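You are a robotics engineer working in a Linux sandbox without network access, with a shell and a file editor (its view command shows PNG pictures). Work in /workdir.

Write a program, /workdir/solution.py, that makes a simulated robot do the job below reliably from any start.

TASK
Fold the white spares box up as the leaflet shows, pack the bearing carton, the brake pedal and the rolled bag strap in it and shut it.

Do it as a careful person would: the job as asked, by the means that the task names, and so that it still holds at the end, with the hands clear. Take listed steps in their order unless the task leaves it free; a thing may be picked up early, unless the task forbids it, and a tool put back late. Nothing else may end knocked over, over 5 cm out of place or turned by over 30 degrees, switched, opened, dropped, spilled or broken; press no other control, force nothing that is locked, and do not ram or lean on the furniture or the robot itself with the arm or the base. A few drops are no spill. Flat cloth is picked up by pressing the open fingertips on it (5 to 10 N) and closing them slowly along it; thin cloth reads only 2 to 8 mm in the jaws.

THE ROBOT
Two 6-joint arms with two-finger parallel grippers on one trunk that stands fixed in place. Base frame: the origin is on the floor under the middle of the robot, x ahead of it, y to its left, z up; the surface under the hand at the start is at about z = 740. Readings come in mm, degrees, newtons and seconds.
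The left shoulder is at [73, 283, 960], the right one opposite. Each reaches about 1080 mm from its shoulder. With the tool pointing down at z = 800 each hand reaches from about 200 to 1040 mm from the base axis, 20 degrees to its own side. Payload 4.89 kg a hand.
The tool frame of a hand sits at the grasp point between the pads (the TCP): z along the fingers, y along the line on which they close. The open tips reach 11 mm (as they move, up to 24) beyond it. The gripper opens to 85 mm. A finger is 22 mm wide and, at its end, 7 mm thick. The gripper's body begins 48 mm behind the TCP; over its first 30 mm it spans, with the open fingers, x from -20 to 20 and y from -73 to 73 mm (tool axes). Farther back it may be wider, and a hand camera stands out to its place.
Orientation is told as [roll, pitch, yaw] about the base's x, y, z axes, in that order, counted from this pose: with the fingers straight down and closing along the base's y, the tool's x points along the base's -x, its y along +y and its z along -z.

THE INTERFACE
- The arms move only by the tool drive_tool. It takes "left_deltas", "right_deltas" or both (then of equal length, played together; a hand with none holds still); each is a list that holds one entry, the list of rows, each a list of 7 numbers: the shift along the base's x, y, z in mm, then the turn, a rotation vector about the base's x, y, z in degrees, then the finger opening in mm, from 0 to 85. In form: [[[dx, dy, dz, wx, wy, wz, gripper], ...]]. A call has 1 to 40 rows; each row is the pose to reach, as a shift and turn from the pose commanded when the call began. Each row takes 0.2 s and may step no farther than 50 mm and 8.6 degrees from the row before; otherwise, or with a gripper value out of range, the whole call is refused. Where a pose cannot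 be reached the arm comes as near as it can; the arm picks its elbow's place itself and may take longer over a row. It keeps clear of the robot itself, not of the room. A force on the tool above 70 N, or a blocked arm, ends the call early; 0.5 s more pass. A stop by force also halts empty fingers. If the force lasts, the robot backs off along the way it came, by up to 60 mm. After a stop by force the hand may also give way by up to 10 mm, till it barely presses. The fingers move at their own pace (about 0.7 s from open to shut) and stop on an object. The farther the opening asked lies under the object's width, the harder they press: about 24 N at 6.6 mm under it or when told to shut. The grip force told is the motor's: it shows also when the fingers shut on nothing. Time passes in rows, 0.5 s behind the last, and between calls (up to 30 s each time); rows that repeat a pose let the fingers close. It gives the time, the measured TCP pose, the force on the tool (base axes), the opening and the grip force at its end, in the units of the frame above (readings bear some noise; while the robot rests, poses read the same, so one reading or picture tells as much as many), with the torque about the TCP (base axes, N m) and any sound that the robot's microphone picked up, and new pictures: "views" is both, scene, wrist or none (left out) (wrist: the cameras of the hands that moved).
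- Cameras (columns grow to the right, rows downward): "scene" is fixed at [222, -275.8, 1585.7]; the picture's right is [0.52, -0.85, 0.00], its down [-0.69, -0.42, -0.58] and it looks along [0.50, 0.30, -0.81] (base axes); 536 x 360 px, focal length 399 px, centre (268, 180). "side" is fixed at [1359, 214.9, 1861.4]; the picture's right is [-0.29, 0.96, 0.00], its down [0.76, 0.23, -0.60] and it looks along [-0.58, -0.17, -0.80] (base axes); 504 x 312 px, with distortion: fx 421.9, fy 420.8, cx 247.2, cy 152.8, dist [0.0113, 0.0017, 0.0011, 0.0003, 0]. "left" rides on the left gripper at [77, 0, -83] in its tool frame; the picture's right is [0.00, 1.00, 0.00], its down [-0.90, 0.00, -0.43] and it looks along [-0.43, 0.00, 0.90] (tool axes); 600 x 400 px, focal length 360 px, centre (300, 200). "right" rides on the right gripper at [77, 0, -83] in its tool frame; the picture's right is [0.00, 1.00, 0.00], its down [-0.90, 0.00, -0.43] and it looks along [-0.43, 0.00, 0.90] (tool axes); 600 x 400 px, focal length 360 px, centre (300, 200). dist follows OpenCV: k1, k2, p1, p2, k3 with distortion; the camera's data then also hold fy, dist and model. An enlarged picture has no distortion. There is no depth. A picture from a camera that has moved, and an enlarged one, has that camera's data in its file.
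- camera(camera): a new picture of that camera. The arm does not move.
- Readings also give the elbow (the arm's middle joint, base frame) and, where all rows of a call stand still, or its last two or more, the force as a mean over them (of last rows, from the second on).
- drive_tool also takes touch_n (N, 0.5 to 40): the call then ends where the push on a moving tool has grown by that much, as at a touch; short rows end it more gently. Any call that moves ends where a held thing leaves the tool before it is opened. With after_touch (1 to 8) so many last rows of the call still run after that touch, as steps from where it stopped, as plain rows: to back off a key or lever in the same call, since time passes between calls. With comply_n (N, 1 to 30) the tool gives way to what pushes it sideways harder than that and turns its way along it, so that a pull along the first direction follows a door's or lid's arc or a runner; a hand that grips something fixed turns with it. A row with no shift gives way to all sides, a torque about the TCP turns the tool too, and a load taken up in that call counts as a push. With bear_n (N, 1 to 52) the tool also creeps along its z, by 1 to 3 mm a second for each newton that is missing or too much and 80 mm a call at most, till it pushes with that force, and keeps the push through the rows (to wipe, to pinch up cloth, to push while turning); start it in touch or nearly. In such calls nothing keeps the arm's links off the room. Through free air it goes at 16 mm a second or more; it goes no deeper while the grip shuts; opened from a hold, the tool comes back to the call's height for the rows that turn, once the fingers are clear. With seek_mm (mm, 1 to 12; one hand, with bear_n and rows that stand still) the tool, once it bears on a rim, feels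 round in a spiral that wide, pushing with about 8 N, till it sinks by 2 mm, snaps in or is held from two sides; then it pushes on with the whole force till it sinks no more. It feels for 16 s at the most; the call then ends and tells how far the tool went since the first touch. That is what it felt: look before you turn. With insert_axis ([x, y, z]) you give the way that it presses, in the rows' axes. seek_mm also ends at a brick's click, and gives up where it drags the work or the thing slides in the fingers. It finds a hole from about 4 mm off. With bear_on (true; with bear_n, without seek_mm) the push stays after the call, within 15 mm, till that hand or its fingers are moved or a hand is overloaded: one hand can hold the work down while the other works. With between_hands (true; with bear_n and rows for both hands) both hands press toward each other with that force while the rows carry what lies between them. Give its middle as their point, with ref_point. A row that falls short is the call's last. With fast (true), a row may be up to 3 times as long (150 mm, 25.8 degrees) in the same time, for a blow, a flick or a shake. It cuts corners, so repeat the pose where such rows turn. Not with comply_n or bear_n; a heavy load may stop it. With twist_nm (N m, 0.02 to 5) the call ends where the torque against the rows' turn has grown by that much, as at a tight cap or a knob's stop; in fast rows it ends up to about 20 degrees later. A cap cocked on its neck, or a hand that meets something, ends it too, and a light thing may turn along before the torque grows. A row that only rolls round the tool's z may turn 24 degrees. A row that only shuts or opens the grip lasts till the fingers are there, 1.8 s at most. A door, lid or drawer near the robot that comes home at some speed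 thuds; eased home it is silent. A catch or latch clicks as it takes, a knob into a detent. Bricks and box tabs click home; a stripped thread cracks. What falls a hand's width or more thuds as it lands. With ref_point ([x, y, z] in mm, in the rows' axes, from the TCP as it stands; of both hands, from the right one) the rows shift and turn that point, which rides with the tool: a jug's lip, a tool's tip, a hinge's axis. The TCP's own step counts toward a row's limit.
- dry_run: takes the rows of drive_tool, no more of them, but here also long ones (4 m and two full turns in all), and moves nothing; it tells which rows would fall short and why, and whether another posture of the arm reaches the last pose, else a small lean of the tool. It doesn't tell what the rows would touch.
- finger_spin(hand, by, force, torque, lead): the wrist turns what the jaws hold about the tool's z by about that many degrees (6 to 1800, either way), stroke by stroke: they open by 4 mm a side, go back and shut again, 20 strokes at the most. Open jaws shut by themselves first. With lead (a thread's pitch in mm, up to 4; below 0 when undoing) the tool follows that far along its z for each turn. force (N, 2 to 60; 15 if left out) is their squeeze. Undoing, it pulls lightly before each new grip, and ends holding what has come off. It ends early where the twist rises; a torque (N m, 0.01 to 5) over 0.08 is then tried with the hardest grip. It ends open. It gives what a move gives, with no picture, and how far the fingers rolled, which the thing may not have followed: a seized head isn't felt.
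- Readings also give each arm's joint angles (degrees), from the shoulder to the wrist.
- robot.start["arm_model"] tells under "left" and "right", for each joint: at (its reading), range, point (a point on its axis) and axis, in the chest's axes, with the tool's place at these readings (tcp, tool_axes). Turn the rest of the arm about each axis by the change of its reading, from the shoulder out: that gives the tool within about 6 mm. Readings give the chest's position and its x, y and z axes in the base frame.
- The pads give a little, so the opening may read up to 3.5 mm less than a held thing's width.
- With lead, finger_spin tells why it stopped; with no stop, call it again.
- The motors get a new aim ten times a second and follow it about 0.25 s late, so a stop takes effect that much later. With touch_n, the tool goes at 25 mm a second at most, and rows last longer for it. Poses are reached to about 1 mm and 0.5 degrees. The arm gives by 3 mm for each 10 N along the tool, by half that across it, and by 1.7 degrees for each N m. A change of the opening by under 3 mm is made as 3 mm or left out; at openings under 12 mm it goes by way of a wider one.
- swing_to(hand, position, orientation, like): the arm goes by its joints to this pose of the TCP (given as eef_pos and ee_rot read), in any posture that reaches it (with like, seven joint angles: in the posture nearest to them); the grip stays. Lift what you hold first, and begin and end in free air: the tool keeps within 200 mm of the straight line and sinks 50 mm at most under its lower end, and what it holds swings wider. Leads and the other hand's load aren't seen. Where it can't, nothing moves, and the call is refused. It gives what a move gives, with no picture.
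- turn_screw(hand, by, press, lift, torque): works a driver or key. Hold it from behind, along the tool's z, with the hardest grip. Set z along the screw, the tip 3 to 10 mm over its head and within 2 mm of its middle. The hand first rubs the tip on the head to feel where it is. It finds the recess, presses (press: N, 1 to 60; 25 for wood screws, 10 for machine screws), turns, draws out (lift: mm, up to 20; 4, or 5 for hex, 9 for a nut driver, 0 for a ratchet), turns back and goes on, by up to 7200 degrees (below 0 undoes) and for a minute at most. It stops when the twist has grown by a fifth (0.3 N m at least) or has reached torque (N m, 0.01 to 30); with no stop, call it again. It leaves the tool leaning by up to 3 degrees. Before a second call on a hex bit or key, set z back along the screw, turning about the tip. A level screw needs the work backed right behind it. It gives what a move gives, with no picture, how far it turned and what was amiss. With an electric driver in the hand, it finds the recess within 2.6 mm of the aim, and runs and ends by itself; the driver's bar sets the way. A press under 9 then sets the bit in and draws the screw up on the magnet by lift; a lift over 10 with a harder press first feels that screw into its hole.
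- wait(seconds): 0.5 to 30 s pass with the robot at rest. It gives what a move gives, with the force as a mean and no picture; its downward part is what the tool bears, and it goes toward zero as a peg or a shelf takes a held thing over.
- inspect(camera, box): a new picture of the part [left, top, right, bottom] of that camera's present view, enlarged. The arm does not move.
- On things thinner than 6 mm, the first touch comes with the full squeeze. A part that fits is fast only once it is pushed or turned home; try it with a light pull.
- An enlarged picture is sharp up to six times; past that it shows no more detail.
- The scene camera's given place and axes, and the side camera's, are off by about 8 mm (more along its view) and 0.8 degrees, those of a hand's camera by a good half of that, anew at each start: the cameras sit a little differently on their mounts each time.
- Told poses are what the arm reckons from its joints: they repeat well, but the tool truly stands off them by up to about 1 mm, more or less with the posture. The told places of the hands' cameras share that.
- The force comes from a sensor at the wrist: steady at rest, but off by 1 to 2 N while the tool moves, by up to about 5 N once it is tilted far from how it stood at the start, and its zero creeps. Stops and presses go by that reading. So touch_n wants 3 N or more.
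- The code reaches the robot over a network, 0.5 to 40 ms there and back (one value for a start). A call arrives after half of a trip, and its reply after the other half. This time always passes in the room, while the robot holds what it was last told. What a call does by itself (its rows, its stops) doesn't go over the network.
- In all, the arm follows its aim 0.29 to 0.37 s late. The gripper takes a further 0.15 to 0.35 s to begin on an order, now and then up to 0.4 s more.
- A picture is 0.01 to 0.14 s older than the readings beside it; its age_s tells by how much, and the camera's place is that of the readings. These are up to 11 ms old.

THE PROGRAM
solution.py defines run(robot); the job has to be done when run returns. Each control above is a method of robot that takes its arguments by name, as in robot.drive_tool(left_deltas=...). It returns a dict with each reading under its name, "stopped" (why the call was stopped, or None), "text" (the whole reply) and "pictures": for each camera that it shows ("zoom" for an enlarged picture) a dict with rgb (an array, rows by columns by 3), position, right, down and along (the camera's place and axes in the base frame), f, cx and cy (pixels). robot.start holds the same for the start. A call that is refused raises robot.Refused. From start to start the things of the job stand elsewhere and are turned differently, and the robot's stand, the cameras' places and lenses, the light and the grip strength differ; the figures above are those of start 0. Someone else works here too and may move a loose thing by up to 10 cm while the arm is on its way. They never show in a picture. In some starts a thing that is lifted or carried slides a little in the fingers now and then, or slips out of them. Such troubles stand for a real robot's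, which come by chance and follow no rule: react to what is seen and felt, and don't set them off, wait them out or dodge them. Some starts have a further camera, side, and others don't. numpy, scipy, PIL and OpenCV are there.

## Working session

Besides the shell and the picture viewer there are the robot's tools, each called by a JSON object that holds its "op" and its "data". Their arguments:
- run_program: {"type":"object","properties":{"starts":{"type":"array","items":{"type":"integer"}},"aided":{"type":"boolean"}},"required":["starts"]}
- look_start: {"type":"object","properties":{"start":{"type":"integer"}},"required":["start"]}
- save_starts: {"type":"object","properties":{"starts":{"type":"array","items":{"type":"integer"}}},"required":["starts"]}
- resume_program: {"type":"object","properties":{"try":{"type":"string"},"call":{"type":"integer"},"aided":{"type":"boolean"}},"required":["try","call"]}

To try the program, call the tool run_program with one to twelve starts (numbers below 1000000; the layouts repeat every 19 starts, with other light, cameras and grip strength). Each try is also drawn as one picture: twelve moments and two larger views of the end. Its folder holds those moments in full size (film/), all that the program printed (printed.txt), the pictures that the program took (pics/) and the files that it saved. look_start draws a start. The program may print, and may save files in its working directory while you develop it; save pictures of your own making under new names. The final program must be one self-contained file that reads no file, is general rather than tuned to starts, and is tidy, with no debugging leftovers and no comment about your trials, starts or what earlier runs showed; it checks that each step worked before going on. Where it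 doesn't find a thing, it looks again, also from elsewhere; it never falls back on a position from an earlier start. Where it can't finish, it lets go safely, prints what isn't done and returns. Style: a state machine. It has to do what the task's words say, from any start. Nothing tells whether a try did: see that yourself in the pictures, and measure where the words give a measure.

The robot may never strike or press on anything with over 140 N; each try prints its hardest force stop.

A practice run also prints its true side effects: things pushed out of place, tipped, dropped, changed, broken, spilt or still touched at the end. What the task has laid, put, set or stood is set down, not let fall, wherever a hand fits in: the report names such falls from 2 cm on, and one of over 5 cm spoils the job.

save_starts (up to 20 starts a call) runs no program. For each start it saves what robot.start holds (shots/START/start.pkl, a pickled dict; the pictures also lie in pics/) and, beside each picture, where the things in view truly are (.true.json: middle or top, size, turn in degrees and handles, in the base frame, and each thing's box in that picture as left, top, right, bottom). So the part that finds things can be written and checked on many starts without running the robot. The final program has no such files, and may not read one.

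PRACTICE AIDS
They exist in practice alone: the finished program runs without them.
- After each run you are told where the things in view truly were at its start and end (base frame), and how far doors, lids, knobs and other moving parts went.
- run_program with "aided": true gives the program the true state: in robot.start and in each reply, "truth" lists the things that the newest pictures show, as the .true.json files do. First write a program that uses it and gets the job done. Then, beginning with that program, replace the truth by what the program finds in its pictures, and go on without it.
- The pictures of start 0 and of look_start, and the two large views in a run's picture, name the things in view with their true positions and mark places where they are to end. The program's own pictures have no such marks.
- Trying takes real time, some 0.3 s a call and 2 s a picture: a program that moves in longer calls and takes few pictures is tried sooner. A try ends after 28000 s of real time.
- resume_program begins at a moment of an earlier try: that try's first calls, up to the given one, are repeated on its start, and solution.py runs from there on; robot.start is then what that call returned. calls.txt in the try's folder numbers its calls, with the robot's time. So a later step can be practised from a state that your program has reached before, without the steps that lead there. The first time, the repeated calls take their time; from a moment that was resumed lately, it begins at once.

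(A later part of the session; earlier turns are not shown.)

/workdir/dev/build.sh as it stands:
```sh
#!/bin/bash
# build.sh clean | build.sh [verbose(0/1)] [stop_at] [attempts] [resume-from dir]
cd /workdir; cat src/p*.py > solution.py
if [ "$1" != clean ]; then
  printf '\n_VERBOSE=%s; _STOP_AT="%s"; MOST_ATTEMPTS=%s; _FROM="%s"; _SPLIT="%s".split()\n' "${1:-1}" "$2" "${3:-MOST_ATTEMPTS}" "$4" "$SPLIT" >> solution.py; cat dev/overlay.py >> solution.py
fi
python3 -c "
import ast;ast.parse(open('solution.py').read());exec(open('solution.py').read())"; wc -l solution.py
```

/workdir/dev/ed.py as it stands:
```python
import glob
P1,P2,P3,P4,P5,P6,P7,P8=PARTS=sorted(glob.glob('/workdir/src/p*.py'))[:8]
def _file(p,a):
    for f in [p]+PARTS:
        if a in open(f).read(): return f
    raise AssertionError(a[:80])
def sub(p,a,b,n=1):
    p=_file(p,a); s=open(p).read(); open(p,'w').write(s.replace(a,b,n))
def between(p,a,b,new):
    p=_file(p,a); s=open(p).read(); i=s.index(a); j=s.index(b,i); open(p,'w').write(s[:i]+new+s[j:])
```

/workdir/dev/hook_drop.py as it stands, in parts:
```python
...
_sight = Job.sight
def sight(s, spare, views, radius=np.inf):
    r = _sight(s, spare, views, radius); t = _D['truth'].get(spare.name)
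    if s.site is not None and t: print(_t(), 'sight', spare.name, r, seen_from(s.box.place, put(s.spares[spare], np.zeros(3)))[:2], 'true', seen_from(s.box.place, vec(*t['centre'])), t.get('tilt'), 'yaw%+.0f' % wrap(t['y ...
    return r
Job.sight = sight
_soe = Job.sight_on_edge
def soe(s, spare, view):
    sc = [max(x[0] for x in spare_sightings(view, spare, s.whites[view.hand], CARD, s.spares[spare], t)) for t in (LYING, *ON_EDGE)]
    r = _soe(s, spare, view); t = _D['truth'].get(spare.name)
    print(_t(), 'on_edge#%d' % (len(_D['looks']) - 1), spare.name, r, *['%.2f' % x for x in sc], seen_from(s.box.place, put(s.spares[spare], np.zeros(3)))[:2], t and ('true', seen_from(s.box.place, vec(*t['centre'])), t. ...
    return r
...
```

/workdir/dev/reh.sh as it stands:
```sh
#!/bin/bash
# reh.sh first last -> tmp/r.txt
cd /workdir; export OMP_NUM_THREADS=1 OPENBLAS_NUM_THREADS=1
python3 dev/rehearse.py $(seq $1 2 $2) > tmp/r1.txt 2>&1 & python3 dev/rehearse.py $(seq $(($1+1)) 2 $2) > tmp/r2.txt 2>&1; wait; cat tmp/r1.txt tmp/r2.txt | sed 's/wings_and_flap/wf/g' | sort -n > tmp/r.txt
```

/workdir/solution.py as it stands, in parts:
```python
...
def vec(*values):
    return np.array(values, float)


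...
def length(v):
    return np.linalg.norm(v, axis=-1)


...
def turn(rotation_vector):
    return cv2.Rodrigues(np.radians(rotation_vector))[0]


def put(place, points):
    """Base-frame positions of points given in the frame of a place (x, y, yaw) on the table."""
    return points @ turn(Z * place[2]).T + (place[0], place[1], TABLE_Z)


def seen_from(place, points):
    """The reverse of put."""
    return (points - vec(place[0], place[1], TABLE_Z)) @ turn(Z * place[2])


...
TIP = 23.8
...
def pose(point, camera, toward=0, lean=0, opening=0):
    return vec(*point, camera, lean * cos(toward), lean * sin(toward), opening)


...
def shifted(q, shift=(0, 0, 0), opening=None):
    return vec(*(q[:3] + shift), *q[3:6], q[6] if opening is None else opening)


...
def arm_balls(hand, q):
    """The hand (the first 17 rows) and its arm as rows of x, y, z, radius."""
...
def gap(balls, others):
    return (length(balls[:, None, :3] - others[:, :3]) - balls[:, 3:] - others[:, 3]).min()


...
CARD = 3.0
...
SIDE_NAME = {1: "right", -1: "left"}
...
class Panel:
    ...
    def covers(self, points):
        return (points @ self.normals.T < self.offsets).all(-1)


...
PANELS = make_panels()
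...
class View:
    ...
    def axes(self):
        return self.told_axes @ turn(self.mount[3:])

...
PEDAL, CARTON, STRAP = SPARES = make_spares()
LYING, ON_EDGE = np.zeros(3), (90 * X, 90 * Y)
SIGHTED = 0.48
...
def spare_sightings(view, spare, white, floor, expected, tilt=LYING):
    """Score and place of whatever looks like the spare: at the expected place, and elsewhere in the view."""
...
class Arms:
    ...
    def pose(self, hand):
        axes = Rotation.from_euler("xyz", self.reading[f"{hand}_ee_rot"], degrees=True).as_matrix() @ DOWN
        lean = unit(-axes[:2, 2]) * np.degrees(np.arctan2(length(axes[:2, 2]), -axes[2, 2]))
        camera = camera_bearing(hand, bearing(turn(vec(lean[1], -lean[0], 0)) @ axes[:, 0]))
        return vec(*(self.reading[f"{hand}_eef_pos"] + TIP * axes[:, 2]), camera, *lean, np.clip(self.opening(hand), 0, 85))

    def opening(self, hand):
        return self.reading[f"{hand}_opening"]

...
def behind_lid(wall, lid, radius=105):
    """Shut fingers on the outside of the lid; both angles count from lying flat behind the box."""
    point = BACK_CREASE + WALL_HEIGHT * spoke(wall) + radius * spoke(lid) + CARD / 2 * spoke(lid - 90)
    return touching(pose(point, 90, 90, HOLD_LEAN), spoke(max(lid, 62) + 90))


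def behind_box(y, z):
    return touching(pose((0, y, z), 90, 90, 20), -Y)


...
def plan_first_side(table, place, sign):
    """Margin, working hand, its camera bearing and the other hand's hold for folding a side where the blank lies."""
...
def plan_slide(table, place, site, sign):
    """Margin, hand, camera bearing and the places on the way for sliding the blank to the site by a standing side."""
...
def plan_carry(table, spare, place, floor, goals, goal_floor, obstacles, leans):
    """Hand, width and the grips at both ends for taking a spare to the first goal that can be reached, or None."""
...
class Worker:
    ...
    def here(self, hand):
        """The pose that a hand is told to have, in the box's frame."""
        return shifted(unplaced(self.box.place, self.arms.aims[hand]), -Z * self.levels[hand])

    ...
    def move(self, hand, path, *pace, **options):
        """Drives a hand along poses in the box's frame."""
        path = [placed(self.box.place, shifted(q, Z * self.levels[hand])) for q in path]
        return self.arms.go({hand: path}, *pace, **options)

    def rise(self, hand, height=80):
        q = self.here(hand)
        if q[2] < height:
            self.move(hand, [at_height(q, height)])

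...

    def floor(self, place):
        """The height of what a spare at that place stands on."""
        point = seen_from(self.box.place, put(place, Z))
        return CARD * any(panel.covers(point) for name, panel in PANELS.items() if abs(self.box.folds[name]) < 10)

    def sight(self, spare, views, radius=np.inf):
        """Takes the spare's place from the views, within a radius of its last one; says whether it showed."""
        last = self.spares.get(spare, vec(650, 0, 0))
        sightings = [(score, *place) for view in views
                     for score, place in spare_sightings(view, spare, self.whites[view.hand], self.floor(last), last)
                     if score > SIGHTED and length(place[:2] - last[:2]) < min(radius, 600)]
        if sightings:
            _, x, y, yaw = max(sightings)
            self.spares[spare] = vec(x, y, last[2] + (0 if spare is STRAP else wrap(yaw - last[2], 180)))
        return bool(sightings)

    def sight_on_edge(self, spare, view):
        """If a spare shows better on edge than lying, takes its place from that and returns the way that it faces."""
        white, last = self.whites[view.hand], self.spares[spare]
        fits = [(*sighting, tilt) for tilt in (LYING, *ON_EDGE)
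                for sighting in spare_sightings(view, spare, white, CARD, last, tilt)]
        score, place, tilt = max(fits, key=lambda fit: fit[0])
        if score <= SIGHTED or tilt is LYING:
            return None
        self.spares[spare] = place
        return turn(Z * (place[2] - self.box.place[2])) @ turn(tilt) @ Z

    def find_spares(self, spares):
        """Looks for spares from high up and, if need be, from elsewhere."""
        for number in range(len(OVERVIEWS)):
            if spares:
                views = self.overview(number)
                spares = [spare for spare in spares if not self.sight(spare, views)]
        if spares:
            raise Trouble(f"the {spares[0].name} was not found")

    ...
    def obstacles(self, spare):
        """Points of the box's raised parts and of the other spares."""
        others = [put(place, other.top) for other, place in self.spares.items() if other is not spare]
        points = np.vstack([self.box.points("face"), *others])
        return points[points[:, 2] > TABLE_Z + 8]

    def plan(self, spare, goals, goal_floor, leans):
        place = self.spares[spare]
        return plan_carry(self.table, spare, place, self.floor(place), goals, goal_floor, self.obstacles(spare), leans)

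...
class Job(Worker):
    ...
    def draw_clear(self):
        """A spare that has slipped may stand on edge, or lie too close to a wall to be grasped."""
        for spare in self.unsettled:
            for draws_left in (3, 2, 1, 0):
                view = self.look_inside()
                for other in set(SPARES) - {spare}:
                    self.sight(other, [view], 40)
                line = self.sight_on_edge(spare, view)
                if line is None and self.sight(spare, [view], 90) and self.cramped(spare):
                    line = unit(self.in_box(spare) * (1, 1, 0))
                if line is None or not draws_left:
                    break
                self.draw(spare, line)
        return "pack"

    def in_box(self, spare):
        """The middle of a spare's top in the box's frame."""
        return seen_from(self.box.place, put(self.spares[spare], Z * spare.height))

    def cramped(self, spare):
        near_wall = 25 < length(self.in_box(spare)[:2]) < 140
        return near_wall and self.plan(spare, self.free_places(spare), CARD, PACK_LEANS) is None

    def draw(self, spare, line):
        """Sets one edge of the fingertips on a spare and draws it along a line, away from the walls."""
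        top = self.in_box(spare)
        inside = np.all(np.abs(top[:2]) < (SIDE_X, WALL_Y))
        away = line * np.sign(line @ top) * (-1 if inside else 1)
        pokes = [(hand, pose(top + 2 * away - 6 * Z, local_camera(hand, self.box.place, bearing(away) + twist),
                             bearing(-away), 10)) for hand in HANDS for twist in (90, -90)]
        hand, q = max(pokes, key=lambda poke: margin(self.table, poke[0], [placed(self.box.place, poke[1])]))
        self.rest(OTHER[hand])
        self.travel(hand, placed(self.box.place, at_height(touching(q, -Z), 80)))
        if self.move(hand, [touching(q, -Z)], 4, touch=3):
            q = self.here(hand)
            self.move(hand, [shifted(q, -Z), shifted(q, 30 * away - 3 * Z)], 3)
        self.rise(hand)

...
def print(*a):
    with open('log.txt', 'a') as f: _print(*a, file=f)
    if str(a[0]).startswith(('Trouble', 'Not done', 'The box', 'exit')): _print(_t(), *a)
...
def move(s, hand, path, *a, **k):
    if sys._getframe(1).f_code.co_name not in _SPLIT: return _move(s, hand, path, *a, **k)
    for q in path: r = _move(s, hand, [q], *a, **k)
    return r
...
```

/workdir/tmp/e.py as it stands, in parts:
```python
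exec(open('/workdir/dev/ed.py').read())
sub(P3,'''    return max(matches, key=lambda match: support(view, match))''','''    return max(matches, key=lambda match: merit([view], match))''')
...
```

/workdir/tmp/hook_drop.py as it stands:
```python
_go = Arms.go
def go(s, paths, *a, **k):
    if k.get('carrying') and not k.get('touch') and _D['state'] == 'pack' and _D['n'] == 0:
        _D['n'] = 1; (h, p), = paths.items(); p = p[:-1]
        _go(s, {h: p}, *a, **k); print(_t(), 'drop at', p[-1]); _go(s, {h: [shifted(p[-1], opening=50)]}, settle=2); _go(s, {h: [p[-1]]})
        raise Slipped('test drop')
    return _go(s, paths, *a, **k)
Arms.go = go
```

```bash
cd /workdir && grep "on_edge" runs/055_start28/log.txt | tail -4 | cut -c1-170; python3 - <<'EOF'
exec(open('/workdir/dev/ed.py').read())
sub(P8,'''            q = self.here(hand)
            self.move(hand, [shifted(q, -Z), shifted(q, 30 * away - 3 * Z)], 3)''','''            q = shifted(self.here(hand), -3 * Z)
            self.move(hand, [q, q, shifted(q, 30 * away)], 3)''')
EOF
dev/build.sh 1 shut 4 045_start28; cat dev/hook_drop.py >> solution.py; echo "_DROPS=dict(br=[6], be=[12], ro=[6])" >> solution.py
```

```text
[463 1080] on_edge#20 brake pedal [ 1.  -0.2  0. ] 0.39 0.62 0.51 [71.1 -3. ] ('true', array([70.1, -3.7, 20. ]), 90)
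[471 1095] on_edge#21 brake pedal [ 1. -0.  0.] 0.41 0.48 0.61 [55.4 -3.8] ('true', array([57.7, -2.6, 21. ]), 128)
[479 1109] on_edge#22 brake pedal None 0.66 0.39 0.44 [71.6 -0.4] ('true', array([56.6,  3.3, 11. ]), 180)
[487 1125] on_edge#23 brake pedal None 0.54 0.37 0.49 [58.3  4.8] ('true', array([26.9,  0.6, 11. ]), 180)
1969 solution.py
```

{"op": "resume_program", "data": {"try": "045_start28", "call": 342, "aided": true}}

```text
start 28: the program ran to its end; ended at 1317 s after 274 calls; force stops 0; side effects: none; picture: runs/056_start28/film.png
truly, at the start (base frame, mm): white spares box middle [667.0, 21.0, 741.0], turned -120.0 degrees; bearing carton middle [401.0, -40.0, 749.0], turned 109.0 degrees; white spares box inside top [669.0, 20.0, 743.0], turned -120.0 degrees; brake pedal middle [677.0, -262.0, 748.0], turned -179.0 degrees; rolled bag strap middle [852.0, 116.0, 749.0], turned -82.0 degrees; white spares box left front ear middle [645.0, 166.0, 741.0], turned to -0.0 degrees (shut 90.0, open 0.0); white spares box left side middle [724.0, 120.0, 741.0], turned to 0.0 degrees (shut 90.0, open 0.0); white spares box left back ear middle [801.0, 76.0, 741.0], turned to 0.0 degrees (shut 90.0, open 0.0); white spares box wall top middle [568.0, 79.0, 741.0], turned to -0.0 degrees (shut 90.0, open 0.0); white spares box right back ear middle [687.0, -122.0, 741.0], turned to 0.0 degrees (shut 90.0, open 0.0); white spares box front wall middle [590.0, 66.0, 741.0], turned to -0.0 degrees (shut 90.0, open 0.0); white spares box inner wall middle [546.0, 92.0, 741.0], turned to -0.0 degrees (shut 90.0, open 0.0); white spares box right side middle [610.0, -78.0, 741.0], turned to 0.0 degrees (shut 90.0, open 0.0);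 white spares box right lid wing middle [768.0, -157.0, 742.0], turned to 0.0 degrees (shut 90.0, open 0.0); white spares box right front ear middle [531.0, -32.0, 741.0], turned to -0.0 degrees (shut 90.0, open 0.0); box leaflet middle [931.0, -244.0, 873.0], turned -137.0 degrees
truly, at the end (base frame, mm): white spares box middle [561.0, 1.0, 741.0], turned -56.0 degrees; bearing carton middle [593.0, -35.0, 752.0], turned -145.0 degrees; white spares box inside top [563.0, 2.0, 743.0], turned -56.0 degrees; brake pedal middle [567.0, 2.0, 751.0], turned -146.0 degrees; rolled bag strap middle [602.0, -66.0, 779.0], turned -122.0 degrees; white spares box wall top middle [509.0, -35.0, 787.0], turned to 86.6 degrees (shut 90.0, open 0.0); white spares box inner wall middle [512.0, -32.0, 765.0], turned to 92.5 degrees (shut 90.0, open 0.0); white spares box lid flap middle [720.0, 109.0, 871.0], turned to 50.7 degrees (shut 90.0, open 0.0); white spares box front wall middle [506.0, -36.0, 764.0], turned to 89.3 degrees (shut 90.0, open 0.0); white spares box right lid wing middle [723.0, 8.0, 826.0], turned to 96.1 degrees (shut 90.0, open 0.0); white spares box left lid wing middle [628.0, 148.0, 826.0], turned to 98.5 degrees (shut 90.0, open 0.0); white spares box lid middle [683.0, 83.0, 812.0], turned to -0.1 degrees (shut 90.0, open 0.0); white spares box right side middle [613.0, -75.0, 764.0], turned to 88.9 degrees (shut 90.0, open 0.0); white spares box left side middle [510.0, 77.0, 764.0], turned to 90.0 degrees (shut 90.0, open 0.0); white spares box right back ear middle [653.0, -17.0, 764.0], turned to 84.8 degrees (shut 90.0, open 0.0); white spares box left back ear middle [578.0, 92.0, 764.0], turned to 86.0 degrees (shut 90.0, open 0.0)
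truly, parts that move: white spares box left front ear turns from 90 (shut) to 0 (open) degrees: -0 at the start, -0 to -0 on the way, -0 at the end; white spares box left side turns from 90 (shut) to 0 (open) degrees: 0 at the start, 0 to 90 on the way, 90 at the end; white spares box left back ear turns from 90 (shut) to 0 (open) degrees: 0 at the start, 0 to 86 on the way, 86 at the end; white spares box wall top turns from 90 (shut) to 0 (open) degrees: -0 at the start, -0 to 86.6 on the way, 86.6 at the end; white spares box right back ear turns from 90 (shut) to 0 (open) degrees: 0 at the start, 0 to 84.9 on the way, 84.8 at the end; white spares box front wall turns from 90 (shut) to 0 (open) degrees: -0 at the start, -0 to 89.4 on the way, 89.3 at the end; white spares box inner wall turns from 90 (shut) to 0 (open) degrees: -0 at the start, -0 to 92.5 on the way, 92.5 at the end; white spares box right side turns from 90 (shut) to 0 (open) degrees: 0 at the start, 0 to 89 on the way, 88.9 at the end
[354 861] Trouble while packing the spares: test drop.
[417 973] Trouble while packing the spares: test drop.
[483 1085] Trouble while packing the spares: test drop.
[598 1282] Trouble while packing the spares: the rolled bag strap could not be grasped.
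[616 1318] Not done: packing the spares and all that follows.
```

```bash
cd /workdir && cut -c1-150 runs/056_start28/log.txt | grep -v "loc#" | grep -v "sight " | head -60
```

```text
resumed /workdir/runs/045_start28/states.pkl pack
[351 853] grasp ok
[354 861] DROP brake pedal 6 [ 85.4 -13.2  60.3 259.7]
[354 861] take r brake pedal [ 679. -263.  743.  180.    0.    0.] -> [568.   2. 746. 214.] now [ 678.9 -263.     0. ] TROUBLE
Trouble while packing the spares: test drop.
[371 892] ===== recover -> None cpu4
[374 896] on_edge#6 brake pedal [ 1. -0.  0.] 0.40 0.66 0.43 [74.8 -1.9] ('true', array([72.9, -2.3, 20. ]), 90)
[378 906] draw None [ 1. -0.  0.]
[382 910] on_edge#7 brake pedal None 0.74 0.39 0.39 [74.6 -2.2] ('true', array([53.3, -2.6, 11. ]), 180)
[386 922] draw None [ 1. -0.  0.]
[390 926] on_edge#8 brake pedal None 0.77 0.39 0.39 [56.3 -2.6] ('true', array([24.8, -3.9, 11. ]), 180)
[391 928] ===== draw_clear -> pack cpu3
[401 945] grasp ok
[407 953] take l brake pedal [577. -21. 746. 212.   0.   0.] -> [568.   2. 746. 214.] now [567.4   1.6  34. ] 
[414 965] grasp ok
[417 973] DROP bearing carton 12 [ 78.2 -12.9  60.7 345.3]
[417 973] take l bearing carton [ 604. -231.  743.  216.    0.    0.] -> [596. -39. 746. 304.] now [ 603.8 -231.3   36. ] TROUBLE
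Trouble while packing the spares: test drop.
[434 1006] ===== recover -> None cpu5
[437 1010] on_edge#17 bearing carton [ 1.  -0.2  0. ] 0.45 0.58 0.74 [67.3 -9.7] ('true', array([ 64.7, -11.5,  23. ]), 90)
[441 1020] draw None [ 1.  -0.2  0. ]
[445 1024] on_edge#18 bearing carton None 0.96 0.61 0.48 [67.6 -8.8] ('true', array([42.5, -6.1, 20. ]), 155)
[446 1026] ===== draw_clear -> pack cpu2
[456 1044] grasp ok
[462 1052] take l bearing carton [584. -40. 746. 114.   0.   0.] -> [596. -39. 746. 124.] now [593.8 -35.7 306. ] 
[471 1067] grasp >> missed 64
[480 1079] grasp ok
[483 1085] DROP rolled bag strap 6 [ 85.1  -5.5  60.  180.5]
[483 1085] take l rolled bag strap [ 648. -142.  743.  125.    0.    0.] -> [539.  44. 746. 124.] now [ 648.  -142.3    5. ] TROUBLE
Trouble while packing the spares: test drop.
[486 1088] STOP stopped in row 3 (left hand): the held thing left the tool; the commanded pose is now the measured one
[501 1116] ===== recover -> None cpu4
[504 1121] on_edge#29 rolled bag strap None 0.39 0.44 0.44 [165.5 -12.4] ('true', array([76.5, -7.6, 39. ]), 73)
[505 1123] ===== draw_clear -> pack cpu1
Trouble while packing the spares: the rolled bag strap could not be grasped.
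[612 1311] ===== recover -> None cpu4
[615 1315] on_edge#66 rolled bag strap None 0.37 0.44 0.44 [ 95.3 -23.2] ('true', array([76.5, -6.4, 39. ]), 73)
[616 1318] ===== draw_clear -> pack cpu1
Not done: packing the spares and all that follows.
```

```bash
cd /workdir && grep -n "self.floor(" src/* dev/*.py | cut -c1-200; cat dev/vlib.py | head -40; grep "sight rolled" runs/056_start28/log.txt | sed -n '14,30p' | cut -c1-140
```

```text
src/p7_worker.py:130:                     for score, place in spare_sightings(view, spare, self.whites[view.hand], self.floor(last), last)
src/p7_worker.py:237:        return plan_carry(self.table, spare, place, self.floor(place), goals, goal_floor, self.obstacles(spare), leans)
src/p8_job.py:346:            waiting.sort(key=lambda spare: (-self.floor(self.spares[spare]), not self.handy(spare)))
src/p8_job.py:358:        if not self.floor(self.spares[spare]):
import sys, pickle, time, glob
sys.path.insert(0,'/workdir/dev')
import os
for f in sorted(glob.glob('/workdir/src/p*.py')): exec(compile(open(f).read(), f, 'exec'))
from PIL import Image
np.set_printoptions(precision=2, suppress=True, linewidth=200)
def own_pose(p):
    A=np.array([p['right'],p['down'],p['along']]).T
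    C=np.array([[0,1,0],unit(vec(-.9,0,-.43)),unit(vec(-.43,0,.9))]).T
    R=A@C.T; t=np.array(p['position'])-R@vec(77,0,-83)
    up=-R[:,2]; lean=unit(up[:2])*np.degrees(np.arccos(min(1,up[2]))); x=(turn(vec(lean[1],-lean[0],0))@R)[:,0]
    return vec(*(t+TIP*R[:,2]),bearing(x),*lean,85)
def survey(s):
    P,T,T0=pickle.load(open(glob.glob(f'/workdir/runs/027_start{s}/survey.pkl')[0],'rb'))
    M={h:np.zeros(6) for h in HANDS}
    return [View(p,p['hand'],M[p['hand']],arm_balls(p['hand'],own_pose(p))) for p in P],M,T
def draw(v,box=None,k=2,gamma=.7,pts=None):
    im=(np.clip(v.rgb/max(120,np.percentile(v.rgb,99)),0,1)**gamma*255*(.6+.4*v.open[...,None])).astype(np.uint8)
    im=cv2.resize(im,None,fx=k,fy=k,interpolation=cv2.INTER_CUBIC)
    if box is not None:
        n,px,nr,_=white_edges(v,box); o,c=find_edges(v,px,nr,1.5); s=v.sees(px)
        for p,cc in zip(px[s],c[s]): cv2.circle(im,tuple(int(x) for x in ((p+.5)*k-.5)*16),20,(0,200,0) if cc>.5 else (255,0,0),-1,cv2.LINE_AA,4)
    if pts is not None:
        for p in v.project(pts): cv2.circle(im,tuple(int(x) for x in ((p+.5)*k-.5)*16),20,(255,255,0),-1,cv2.LINE_AA,4)
    return im
def show(ims,n,name='m'):
    while len(ims)%n: ims.append(ims[0]*0)
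    Image.fromarray(np.vstack([np.hstack(ims[i:i+n]) for i in range(0,len(ims),n)])).save(f'/workdir/tmp/{name}.png')
def mkview(l): return View({**l['pic'],'rgb':cv2.imdecode(l['png'],1)},l['hand'],l['mount'].copy(),l['balls'])
def looks(d): return pickle.load(open(glob.glob(f'/workdir/runs/{d}*/looks.pkl')[0],'rb'))
[518 1146] sight rolled bag strap False [165.7 -10.9] true [76.7 -6.1 39. ] 73 yaw+53
[523 1150] sight rolled bag strap False [165.7 -10.9] true [76.7 -6.1 39. ] 73 yaw+53
[528 1155] sight rolled bag strap True [ 95.  -25.8] true [76.7 -6.1 39. ] 73 yaw+53
[532 1169] sight rolled bag strap False [ 95.  -25.8] true [76.7 -6.1 39. ] 73 yaw+53
[538 1181] sight rolled bag strap False [ 95.  -25.8] true [76.7 -6.1 39. ] 73 yaw+53
[543 1185] sight rolled bag strap False [ 95.  -25.8] true [76.7 -6.1 39. ] 73 yaw+53
[548 1190] sight rolled bag strap True [ 95.4 -26.7] true [76.7 -6.1 39. ] 73 yaw+53
[552 1204] sight rolled bag strap False [ 95.4 -26.7] true [76.7 -6.1 39. ] 73 yaw+53
[558 1216] sight rolled bag strap False [ 95.4 -26.7] true [76.7 -6.1 39. ] 73 yaw+53
[563 1219] sight rolled bag strap False [ 95.4 -26.7] true [76.7 -6.1 39. ] 73 yaw+53
[568 1223] sight rolled bag strap True [ 95.3 -25.9] true [76.7 -6.1 39. ] 73 yaw+53
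[572 1236] sight rolled bag strap False [ 95.3 -25.9] true [76.7 -6.1 39. ] 73 yaw+53
[578 1248] sight rolled bag strap False [ 95.3 -25.9] true [76.7 -6.1 39. ] 73 yaw+53
[583 1251] sight rolled bag strap False [ 95.3 -25.9] true [76.7 -6.1 39. ] 73 yaw+53
[588 1256] sight rolled bag strap True [ 97.  -28.1] true [76.7 -6.1 39. ] 73 yaw+53
[592 1270] sight rolled bag strap False [ 97.  -28.1] true [76.7 -6.1 39. ] 73 yaw+53
[598 1282] sight rolled bag strap True [ 95.5 -22.8] true [76.7 -6.1 39. ] 73 yaw+53
```

```bash
cd /workdir && cat > /tmp/e.py <<'EOF'
exec(open('/workdir/dev/ed.py').read())
between(P7,'    def floor(','    def sight(','''    def floor(self, spare):
        """The height of what a spare stands on: the table, the card or, after a slip, another spare."""
        place = self.spares[spare]
        point = seen_from(self.box.place, put(place, Z))
        card = CARD * any(panel.covers(point) for name, panel in PANELS.items() if abs(self.box.folds[name]) < 10)
        return card + max((other.height for other in set(self.spares) - self.unsettled
                           if spare in self.unsettled and length(self.spares[other][:2] - place[:2]) < 28), default=0)

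''')
between(P7,'        last = self.spares.get(spare','        if sightings:','''        last, floor = (self.spares[spare], self.floor(spare)) if spare in self.spares else (vec(650, 0, 0), 0)
        sightings = [(score, *place) for view in views
                     for score, place in spare_sightings(view, spare, self.whites[view.hand], floor, last)
                     if score > SIGHTED and length(place[:2] - last[:2]) < min(radius, 600)]
''')
between(P7,'    def sight_on_edge(','    def find_spares(','''    def sight_fallen(self, spare, view):
        """Takes the place of a spare that may lie on another or stand on edge. If on edge, says which way it faces."""
        white, last = self.whites[view.hand], self.spares[spare]
        fits = [(*sighting, tilt) for floor in (CARD, CARD + CARTON.height) for tilt in (LYING, *ON_EDGE)
                for sighting in spare_sightings(view, spare, white, floor, last, tilt)]
        score, place, tilt = max(fits, key=lambda fit: fit[0])
        if score > SIGHTED:
            self.spares[spare] = place
            if tilt is not LYING:
                return turn(Z * (place[2] - self.box.place[2])) @ turn(tilt) @ Z
        return None

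''')
sub(P7,'''        place = self.spares[spare]
        return plan_carry(self.table, spare, place, self.floor(place), goals, goal_floor, self.obstacles(spare), leans)''','''        return plan_carry(self.table, spare, self.spares[spare], self.floor(spare), goals, goal_floor,
                          self.obstacles(spare), leans)''')
sub(P8,'-self.floor(self.spares[spare])','-self.floor(spare)')
sub(P8,'if not self.floor(self.spares[spare]):','if not self.floor(spare):')
sub(P8,'''self.sight_on_edge(spare, view)
                if line is None and self.sight(spare, [view], 90) and self.cramped(spare):''','''self.sight_fallen(spare, view)
                if line is None and self.cramped(spare):''')
sub(P8,'put(self.spares[spare], Z * spare.height))','put(self.spares[spare], Z * (self.floor(spare) + spare.height)))')
sub(P8,'top + 2 * away - 6 * Z','top + 2 * away - 8 * Z')
s=open('/workdir/dev/hook_drop.py').read()
s=s.replace("sight_on_edge","sight_fallen").replace("CARD, s.spares[spare], t)) for t in (LYING, *ON_EDGE)]","f, s.spares[spare], t)) for f in (3, 21) for t in (LYING, *ON_EDGE)]")
open('/workdir/dev/hook_drop.py','w').write(s)
EOF
python3 /tmp/e.py; dev/build.sh 1 shut 5 045_start28; cat dev/hook_drop.py >> solution.py; echo "_DROPS=dict(br=[], be=[], ro=[6, 45])" >> solution.py
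```

```text
1973 solution.py
```

{"op": "resume_program", "data": {"try": "045_start28", "call": 342, "aided": true}}

```text
start 28: the program ran to its end; ended at 1009 s after 90 calls; force stops 0; side effects: none; picture: runs/057_start28/film.png
truly, at the start (base frame, mm): white spares box middle [667.0, 21.0, 741.0], turned -120.0 degrees; bearing carton middle [401.0, -40.0, 749.0], turned 109.0 degrees; white spares box inside top [669.0, 20.0, 743.0], turned -120.0 degrees; brake pedal middle [677.0, -262.0, 748.0], turned -179.0 degrees; rolled bag strap middle [852.0, 116.0, 749.0], turned -82.0 degrees; white spares box left front ear middle [645.0, 166.0, 741.0], turned to -0.0 degrees (shut 90.0, open 0.0); white spares box left side middle [724.0, 120.0, 741.0], turned to 0.0 degrees (shut 90.0, open 0.0); white spares box left back ear middle [801.0, 76.0, 741.0], turned to 0.0 degrees (shut 90.0, open 0.0); white spares box wall top middle [568.0, 79.0, 741.0], turned to -0.0 degrees (shut 90.0, open 0.0); white spares box right back ear middle [687.0, -122.0, 741.0], turned to 0.0 degrees (shut 90.0, open 0.0); white spares box front wall middle [590.0, 66.0, 741.0], turned to -0.0 degrees (shut 90.0, open 0.0); white spares box inner wall middle [546.0, 92.0, 741.0], turned to -0.0 degrees (shut 90.0, open 0.0); white spares box right side middle [610.0, -78.0, 741.0], turned to 0.0 degrees (shut 90.0, open 0.0); white spares box right lid wing middle [768.0, -157.0, 742.0], turned to 0.0 degrees (shut 90.0, open 0.0); white spares box right front ear middle [531.0, -32.0, 741.0], turned to -0.0 degrees (shut 90.0, open 0.0); box leaflet middle [931.0, -244.0, 873.0], turned -137.0 degrees
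truly, at the end (base frame, mm): white spares box middle [561.0, 1.0, 741.0], turned -56.0 degrees; bearing carton middle [576.0, -51.0, 752.0], turned -131.0 degrees; white spares box inside top [563.0, 2.0, 743.0], turned -56.0 degrees; brake pedal middle [557.0, 6.0, 751.0], turned -133.0 degrees; rolled bag strap middle [595.0, -6.0, 752.0], turned 121.0 degrees; white spares box wall top middle [509.0, -34.0, 787.0], turned to 86.6 degrees (shut 90.0, open 0.0); white spares box inner wall middle [512.0, -32.0, 765.0], turned to 92.5 degrees (shut 90.0, open 0.0); white spares box front wall middle [506.0, -36.0, 764.0], turned to 89.3 degrees (shut 90.0, open 0.0); white spares box right side middle [613.0, -75.0, 764.0], turned to 89.0 degrees (shut 90.0, open 0.0); white spares box left side middle [510.0, 77.0, 764.0], turned to 90.0 degrees (shut 90.0, open 0.0); white spares box right lid wing middle [730.0, 13.0, 818.0], turned to 96.1 degrees (shut 90.0, open 0.0); white spares box right back ear middle [653.0, -17.0, 764.0], turned to 83.8 degrees (shut 90.0, open 0.0); white spares box left lid wing middle [635.0, 153.0, 818.0], turned to 98.5 degrees (shut 90.0, open 0.0); white spares box lid middle [689.0, 88.0, 803.0], turned to -0.1 degrees (shut 90.0, open 0.0); white spares box left back ear middle [578.0, 93.0, 764.0], turned to 85.3 degrees (shut 90.0, open 0.0); white spares box lid flap middle [731.0, 116.0, 856.0], turned to 50.7 degrees (shut 90.0, open 0.0)
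truly, parts that move: white spares box left front ear turns from 90 (shut) to 0 (open) degrees: -0 at the start, -0 to -0 on the way, -0 at the end; white spares box left side turns from 90 (shut) to 0 (open) degrees: 0 at the start, 0 to 90 on the way, 90 at the end; white spares box left back ear turns from 90 (shut) to 0 (open) degrees: 0 at the start, 0 to 86 on the way, 85.3 at the end; white spares box wall top turns from 90 (shut) to 0 (open) degrees: -0 at the start, -0 to 86.6 on the way, 86.6 at the end; white spares box right back ear turns from 90 (shut) to 0 (open) degrees: 0 at the start, 0 to 84.9 on the way, 83.8 at the end; white spares box front wall turns from 90 (shut) to 0 (open) degrees: -0 at the start, -0 to 89.4 on the way, 89.3 at the end; white spares box inner wall turns from 90 (shut) to 0 (open) degrees: -0 at the start, -0 to 92.5 on the way, 92.5 at the end; white spares box right side turns from 90 (shut) to 0 (open) degrees: 0 at the start, 0 to 89 on the way, 89 at the end
[380 920] Trouble while packing the spares: test drop.
[432 1009] exit
```

```bash
cd /workdir && cut -c1-170 runs/057_start28/log.txt | grep -v "loc#" | grep -v "sight " | head -60
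```

```text
resumed /workdir/runs/045_start28/states.pkl pack
[351 853] grasp ok
[357 864] take r brake pedal [ 679. -263.  743.  180.    0.    0.] -> [568.   2. 746. 214.] now [568.1  -0.2  36. ] 
[364 882] grasp ok
[370 897] take l bearing carton [ 604. -232.  743.  214.    0.    0.] -> [596. -40. 746. 304.] now [595.2 -39.6 124. ] 
[377 912] grasp ok
[380 920] DROP rolled bag strap 6 [ 85.   40.4  60.5 180.3]
[380 920] take l rolled bag strap [ 724. -114.  743.  125.    0.    0.] -> [539.  44. 746. 124.] now [ 723.7 -113.6    5. ] TROUBLE
Trouble while packing the spares: test drop.
[397 949] ===== recover -> None cpu4
[400 954] on_edge#10 rolled bag strap [1.  0.2 0. ] 0.34 0.48 0.48 0.33 0.54 0.54 [74.7 40. ] ('true', array([69.5, 40.4, 38. ]), 94)
[404 964] draw None [1.  0.2 0. ]
[408 968] on_edge#11 rolled bag strap [-1.   0.3  0. ] 0.35 0.53 0.52 0.35 0.40 0.52 [68.9 39.3] ('true', array([65.5, 39.5, 34. ]), 96)
[412 978] draw None [-1.   0.3  0. ]
[416 983] on_edge#12 rolled bag strap None 0.67 0.51 0.51 0.59 0.53 0.52 [46.5 46.9] ('true', array([43.4, 43.1, 12. ]), 180)
[420 995] draw None [0.7 0.7 0. ]
[424 1000] on_edge#13 rolled bag strap None 0.76 0.57 0.60 0.62 0.56 0.55 [25.4 24.4] ('true', array([22.9, 21.7, 12. ]), 180)
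[425 1003] ===== draw_clear -> pack cpu8
[432 1009] ===== pack -> shut cpu1
exit 
```

```bash
cd /workdir; cp -r src tmp/src_057; awk 'length>120{print FILENAME":"FNR": "$0}' src/*.py; dev/build.sh clean; python3 -m pyflakes solution.py 2>&1 | head; python3 -m pycodestyle --max-line-length=120 solution.py 2>&1 | head
```

```text
src/p4_table.py:79:         mask = cv2.morphologyEx(cv2.morphologyEx(mask, cv2.MORPH_OPEN, np.ones((3, 3))), cv2.MORPH_CLOSE, np.ones((5, 5)))
src/p5_arms.py:43:         return vec(*(self.reading[f"{hand}_eef_pos"] + TIP * axes[:, 2]), camera, *lean, np.clip(self.opening(hand), 0, 85))
src/p6_paths.py:39: SIDES = {sign: Hinge(f"{side} side", (sign * SIDE_X, 0), 90 - 90 * sign, SIDE_HEIGHT) for sign, side in SIDE_NAME.items()}
src/p6_paths.py:40: WINGS = {sign: Hinge(f"{side} wing", (sign * WING_X, 186), 90 - 90 * sign, WING_DEPTH) for sign, side in SIDE_NAME.items()}
src/p6_paths.py:123: WORK_AREA = np.array([(side * x, y, 0) for side in (1, -1) for x, y in ((40, -230), (137, -122), (137, 215), (70, 285))])
src/p6_paths.py:172:                 plans.append((min(room, gap(arm_balls(holder, poses[0]), balls) - 5) - abs(y) / 20, worker, camera, hold))
src/p6_paths.py:184:         room = np.array([min(table.free_room(put(p, outline)).min(), table.edge_room(put(p, BLANK_MIDDLE)) - 50) for p in places])
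src/p8_job.py:86:             fold, slide = plan_first_side(self.table, self.box.place, sign), plan_slide(self.table, self.box.place, self.site, sign)
src/p8_job.py:428:         self.move("left", [behind_lid(*angles) for angles in np.linspace((wall - 2, lid - 2), (90, max(lid, 90)), 11)], 10)
src/p8_job.py:432:         self.move("right", [shifted(self.here("right"), Z * 12), pose((0, -130, 70), 270, -90, 35), pose((0, -130, 130), 360, -90, 15, 48)])
src/p8_job.py:435:         self.move("left", [shifted(self.here("left"), (0, 10, 15)), behind_box(85, 70), behind_box(85, 36), behind_box(67.5, 36)], 10)
1858 solution.py
python3.13: No module named pyflakes
python3.13: No module named pycodestyle
```

```bash
cd /workdir && cat > /tmp/e.py <<'EOF'
exec(open('/workdir/dev/ed.py').read())
sub(P4,'''        mask = cv2.morphologyEx(cv2.morphologyEx(mask, cv2.MORPH_OPEN, np.ones((3, 3))), cv2.MORPH_CLOSE, np.ones((5, 5)))
''','''        mask = cv2.morphologyEx(mask, cv2.MORPH_OPEN, np.ones((3, 3)))
        mask = cv2.morphologyEx(mask, cv2.MORPH_CLOSE, np.ones((5, 5)))
''')
sub(P5,'''        return vec(*(self.reading[f"{hand}_eef_pos"] + TIP * axes[:, 2]), camera, *lean, np.clip(self.opening(hand), 0, 85))''',
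'''        tip = self.reading[f"{hand}_eef_pos"] + TIP * axes[:, 2]
        return vec(*tip, camera, *lean, np.clip(self.opening(hand), 0, 85))''')
sub(P6,'SIDE_HEIGHT) for sign, side in SIDE_NAME.items()}','SIDE_HEIGHT)\n         for sign, side in SIDE_NAME.items()}')
sub(P6,'WING_DEPTH) for sign, side in SIDE_NAME.items()}','WING_DEPTH)\n         for sign, side in SIDE_NAME.items()}')
sub(P6,'for side in (1, -1) for x, y in ((40, -230),','for side in (1, -1)\n                      for x, y in ((40, -230),')
sub(P6,'''                plans.append((min(room, gap(arm_balls(holder, poses[0]), balls) - 5) - abs(y) / 20, worker, camera, hold))''',
'''                room = min(room, gap(arm_balls(holder, poses[0]), balls) - 5)
                plans.append((room - abs(y) / 20, worker, camera, hold))''')
sub(P6,'- 50) for p in places])','- 50)\n                         for p in places])')
sub(P8,'''            fold, slide = plan_first_side(self.table, self.box.place, sign), plan_slide(self.table, self.box.place, self.site, sign)
''','''            fold = plan_first_side(self.table, self.box.place, sign)
            slide = plan_slide(self.table, self.box.place, self.site, sign)
''')
sub(P8,'''        self.move("left", [behind_lid(*angles) for angles in np.linspace((wall - 2, lid - 2), (90, max(lid, 90)), 11)], 10)
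''','''        up = [behind_lid(*angles) for angles in np.linspace((wall - 2, lid - 2), (90, max(lid, 90)), 11)]
        self.move("left", up, 10)
''')
sub(P8,'pose((0, -130, 70), 270, -90, 35), pose((0, -130, 130)','pose((0, -130, 70), 270, -90, 35),\n                            pose((0, -130, 130)')
sub(P8,'(0, 10, 15)), behind_box(85, 70),','(0, 10, 15)),\n                           behind_box(85, 70),')
# uniform blank lines
import re
for f in PARTS:
    s=open(f).read()
    s=re.sub(r'\n{4,}','\n\n\n',s).strip('\n')+'\n'
    if f!=P1: s='\n\n'+s
    open(f,'w').write(s)
EOF
python3 /tmp/e.py; awk 'length>120{print FILENAME":"FNR": "$0}' src/*.py; dev/build.sh clean; grep -n -B3 -A1 "^# -----" solution.py | cut -c1-80 | head -70
python3 - <<'EOF'
import ast,re
s=open('/workdir/solution.py').read(); t=ast.parse(s)
names=set()
for n in ast.walk(t):
    if isinstance(n,(ast.FunctionDef,ast.ClassDef)): names.add(n.name)
for n in t.body:
    if isinstance(n,ast.Assign):
        for x in ast.walk(n):
            if isinstance(x,ast.Name) and isinstance(x.ctx,ast.Store): names.add(x.id)
print([n for n in names if len(re.findall(r'\b'+n+r'\b',s))<2])
EOF
time dev/reh.sh 0 18; cut -c1-200 tmp/r.txt
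```

```text
1871 solution.py
20-    """A step did not go as it should."""
21-
22-
23:# ---------------------------------------------------------------- geometry
24-
--
68-    return (points - vec(place[0], place[1], TABLE_Z)) @ turn(Z * place[2])
69-
70-
71:# ---------------------------------------------------------------- hand poses
72-# A pose is [x, y, z of the shut fingertips, bearing of the hand camera, lean
--
187-    return (length(balls[:, None, :3] - others[:, :3]) - balls[:, 3:] - othe
188-
189-
190:# ---------------------------------------------------------------- the box
191-# Box frame: the origin is under the middle of the base, y points to the lid
--
309-        return white
310-
311-
312:# ---------------------------------------------------------------- pictures
313-
--
497-    return max(matches, key=lambda match: merit([view], match))
498-
499-
500:# ---------------------------------------------------------------- the spare
501-
--
586-    return [fit_spare(view, image, spare, guess, floor, tilt) for guess in g
587-
588-
589:# ---------------------------------------------------------------- the table
590-
--
670-        return np.maximum(room, balls[:, 2] - balls[:, 3] - TABLE_Z - np.cli
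671-
672-
673:# ---------------------------------------------------------------- the arms
674-
--
777-        return [float(value) for value in (*(tcp(end) - tcp(start)), *rotati
778-
779-
780:# ---------------------------------------------------------------- paths, in
781-
--
897-    return pose((sign * SIDE_X, 0, 14), camera, opening=opening)
898-
899-
900:# ---------------------------------------------------------------- plans
901-
--
1035-    return np.minimum(0.4 * np.abs(local[..., 0]) - local[..., 1], 850 - di
1036-
1037-
1038:# ---------------------------------------------------------------- seeing a
1039-
--
1338-        return self.carry(spare, [vec(*spot[:2], 215) for spot in spots[np.
1339-
1340-
1341:# ---------------------------------------------------------------- the job
1342-
[]
0 [600.  29.  25.] [550.   0.] t879 cpu17 R12@pack:365 G14@shut:438 T21@pack:365 pL(616,-292)h29 cR(688,-256)h20 sL(700,-112)h20 pL(553,1)h59 cR(582,-39)h59 sL(524,43)h57 
1 [ 729.   70. -124.] [580. -10.] t887 cpu16 R26@survey:61 G14@shut:438 T67@pack:365 pL(676,-196)h20 cR(760,-196)h27 sL(724,-124)h20 pL(583,-8)h59 cR(612,-49)h58 sL(554,33)h57 
2 [805. -87.  10.] [580. -50.] t894 cpu16 R21@roll_front:217 G14@shut:438 T35@pack:365 pL(844,272)h20 cR(688,-316)h20 pL(724,-160)h20 sLl28(820,-221)h20 pL(583,-48)h60 cR(612,-89)h60 sR(554,-6)h59 
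3 [ 567.    8. -114.] [550.  10.] t847 cpu15 R16@pack:365 G14@shut:438 T4@first_side:74 pL(568,-232)h29 sL(652,-256)h20 pL(553,11)h60 cL(582,-29)h59 sL(524,53)h58 
4 [717.  68.   5.] [570.   0.] t885 cpu16 R14@gather:289 G14@shut:438 T6@pack:365 pL(616,-220)h20 cR(652,-292)h29 sLl15(736,-123)h20 pL(573,1)h59 cR(602,-39)h59 sL(544,43)h57 
5 [596. 135. -41.] [540. 140.] t863 cpu16 R5@wf:321 G14@shut:438 T-13@wf:321 pL(580,-124)h20 sL(676,32)h20 pL(543,141)h60 cL(572,100)h60 sL(514,183)h60 
6 [ 604.   80. -154.] [570.   0.] t877 cpu16 R14@gather:289 G14@shut:438 T6@pack:365 pR(772,-232)h31 cR(700,-268)h20 sLl15(760,-135)h20 pR(573,1)h59 cR(602,-39)h60 sL(544,43)h60 
7 [ 747.  -17. -148.] [580. -40.] t909 cpu16 R15@gather:289 G14@shut:438 T13@pack:365 pR(784,-352)h20 cL(820,224)h20 cL(724,-148)h20 sLl27(796,-197)h20 pR(583,-38)h58 cL(612,-79)h60 sR(554,3)h57 
8 [ 696.  166. -144.] [560.  20.] t882 cpu16 R22@survey:61 G14@shut:438 T10@gather:289 pL(676,-148)h29 cL(664,-232)h27 sL(760,-124)h20 pL(563,21)h60 cL(592,-19)h60 sL(534,63)h57 
9 [ 670.   21. -120.] [570.   0.] t873 cpu16 R41@wf:318 G14@shut:438 T8@pack:365 cL(604,-232)h20 sL(892,164)h20 sL(724,-112)h20 pR(573,1)h60 cL(602,-39)h60 sL(544,43)h58 
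10 [ 694.   29. -157.] [580. -20.] t918 cpu16 R21@first_side:74 G14@shut:438 T28@pack:365 pR(700,-316)h31 cL(880,164)h20 sLl15(928,92)h20 cL(736,-136)h20 sLl15(808,-184)h20 pR(583,-18)h59 cL(612,-59)h
11 [ 654.  121. -111.] [570.   0.] t877 cpu16 R27@pack:365 G14@shut:438 T33@wf:321 pL(712,-148)h20 cL(676,-220)h20 sL(520,164)h20 pL(573,1)h60 cL(602,-39)h58 sL(544,43)h58 
12 [ 554.  215. -146.] [530.  70.] t882 cpu16 R43@survey:76 G14@shut:438 T25@wf:321 pL(508,-184)h20 cL(592,-136)h20 sL(724,-76)h20 pL(533,71)h60 cL(562,30)h60 sL(504,113)h57 
13 [ 696.    4. -168.] [580. -50.] t882 cpu15 R21@roll_front:217 G14@shut:438 T12@pack:365 pR(784,-340)h29 cRl14(940,-147)h20 cRl15(832,-231)h20 sRl38(761,-183)h20 pR(583,-48)h59 cR(612,-89)h59 sR(554
14 [ 679.   57. -137.] [570.   0.] t871 cpu15 R35@first_side:74 G14@shut:438 T-2@first_side:74 pL(640,-208)h31 cR(712,-256)h29 sRl28(773,-315)h20 pL(573,1)h59 cR(602,-39)h59 sR(544,43)h59 
15 [ 673.  -18. -174.] [580. -20.] t900 cpu16 R10@gather:289 G14@shut:438 T3@first_side:74 pRl15(928,20)h20 cR(916,-172)h20 sRl15(940,-87)h20 pRl15(832,-195)h30 cR(796,-268)h27 sRl15(760,-159)h20 pR(5
16 [ 621.   74. -146.] [570.   0.] t903 cpu16 R24@pack:365 G14@shut:438 T20@pack:365 pL(640,-256)h20 cL(676,320)h20 sL(904,140)h20 cL(520,164)h20 sL(724,-112)h20 pL(573,1)h60 cL(602,-39)h59 sL(544,43)
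17 [ 572.   63. -112.] [570.   0.] t900 cpu16 R20@gather:289 G14@shut:438 T28@gather:289 pL(676,308)h20 cL(676,-208)h20 sRl15(928,-3)h20 pL(520,164)h20 sRl15(760,-135)h20 pL(573,1)h60 cL(602,-39)h60 s
18 [687.  55. -23.] [580. -10.] t856 cpu14 R21@gather:289 G14@shut:438 T53@gather:289 pR(772,-184)h20 sLl38(713,-123)h20 pR(583,-8)h58 cR(612,-49)h60 sL(554,33)h59 
real	2m40.327s
user	4m59.206s
sys	0m0.764s
```

```bash
cd /workdir && dev/build.sh clean && cp solution.py tmp/solution_058.py
```

```text
1871 solution.py
```

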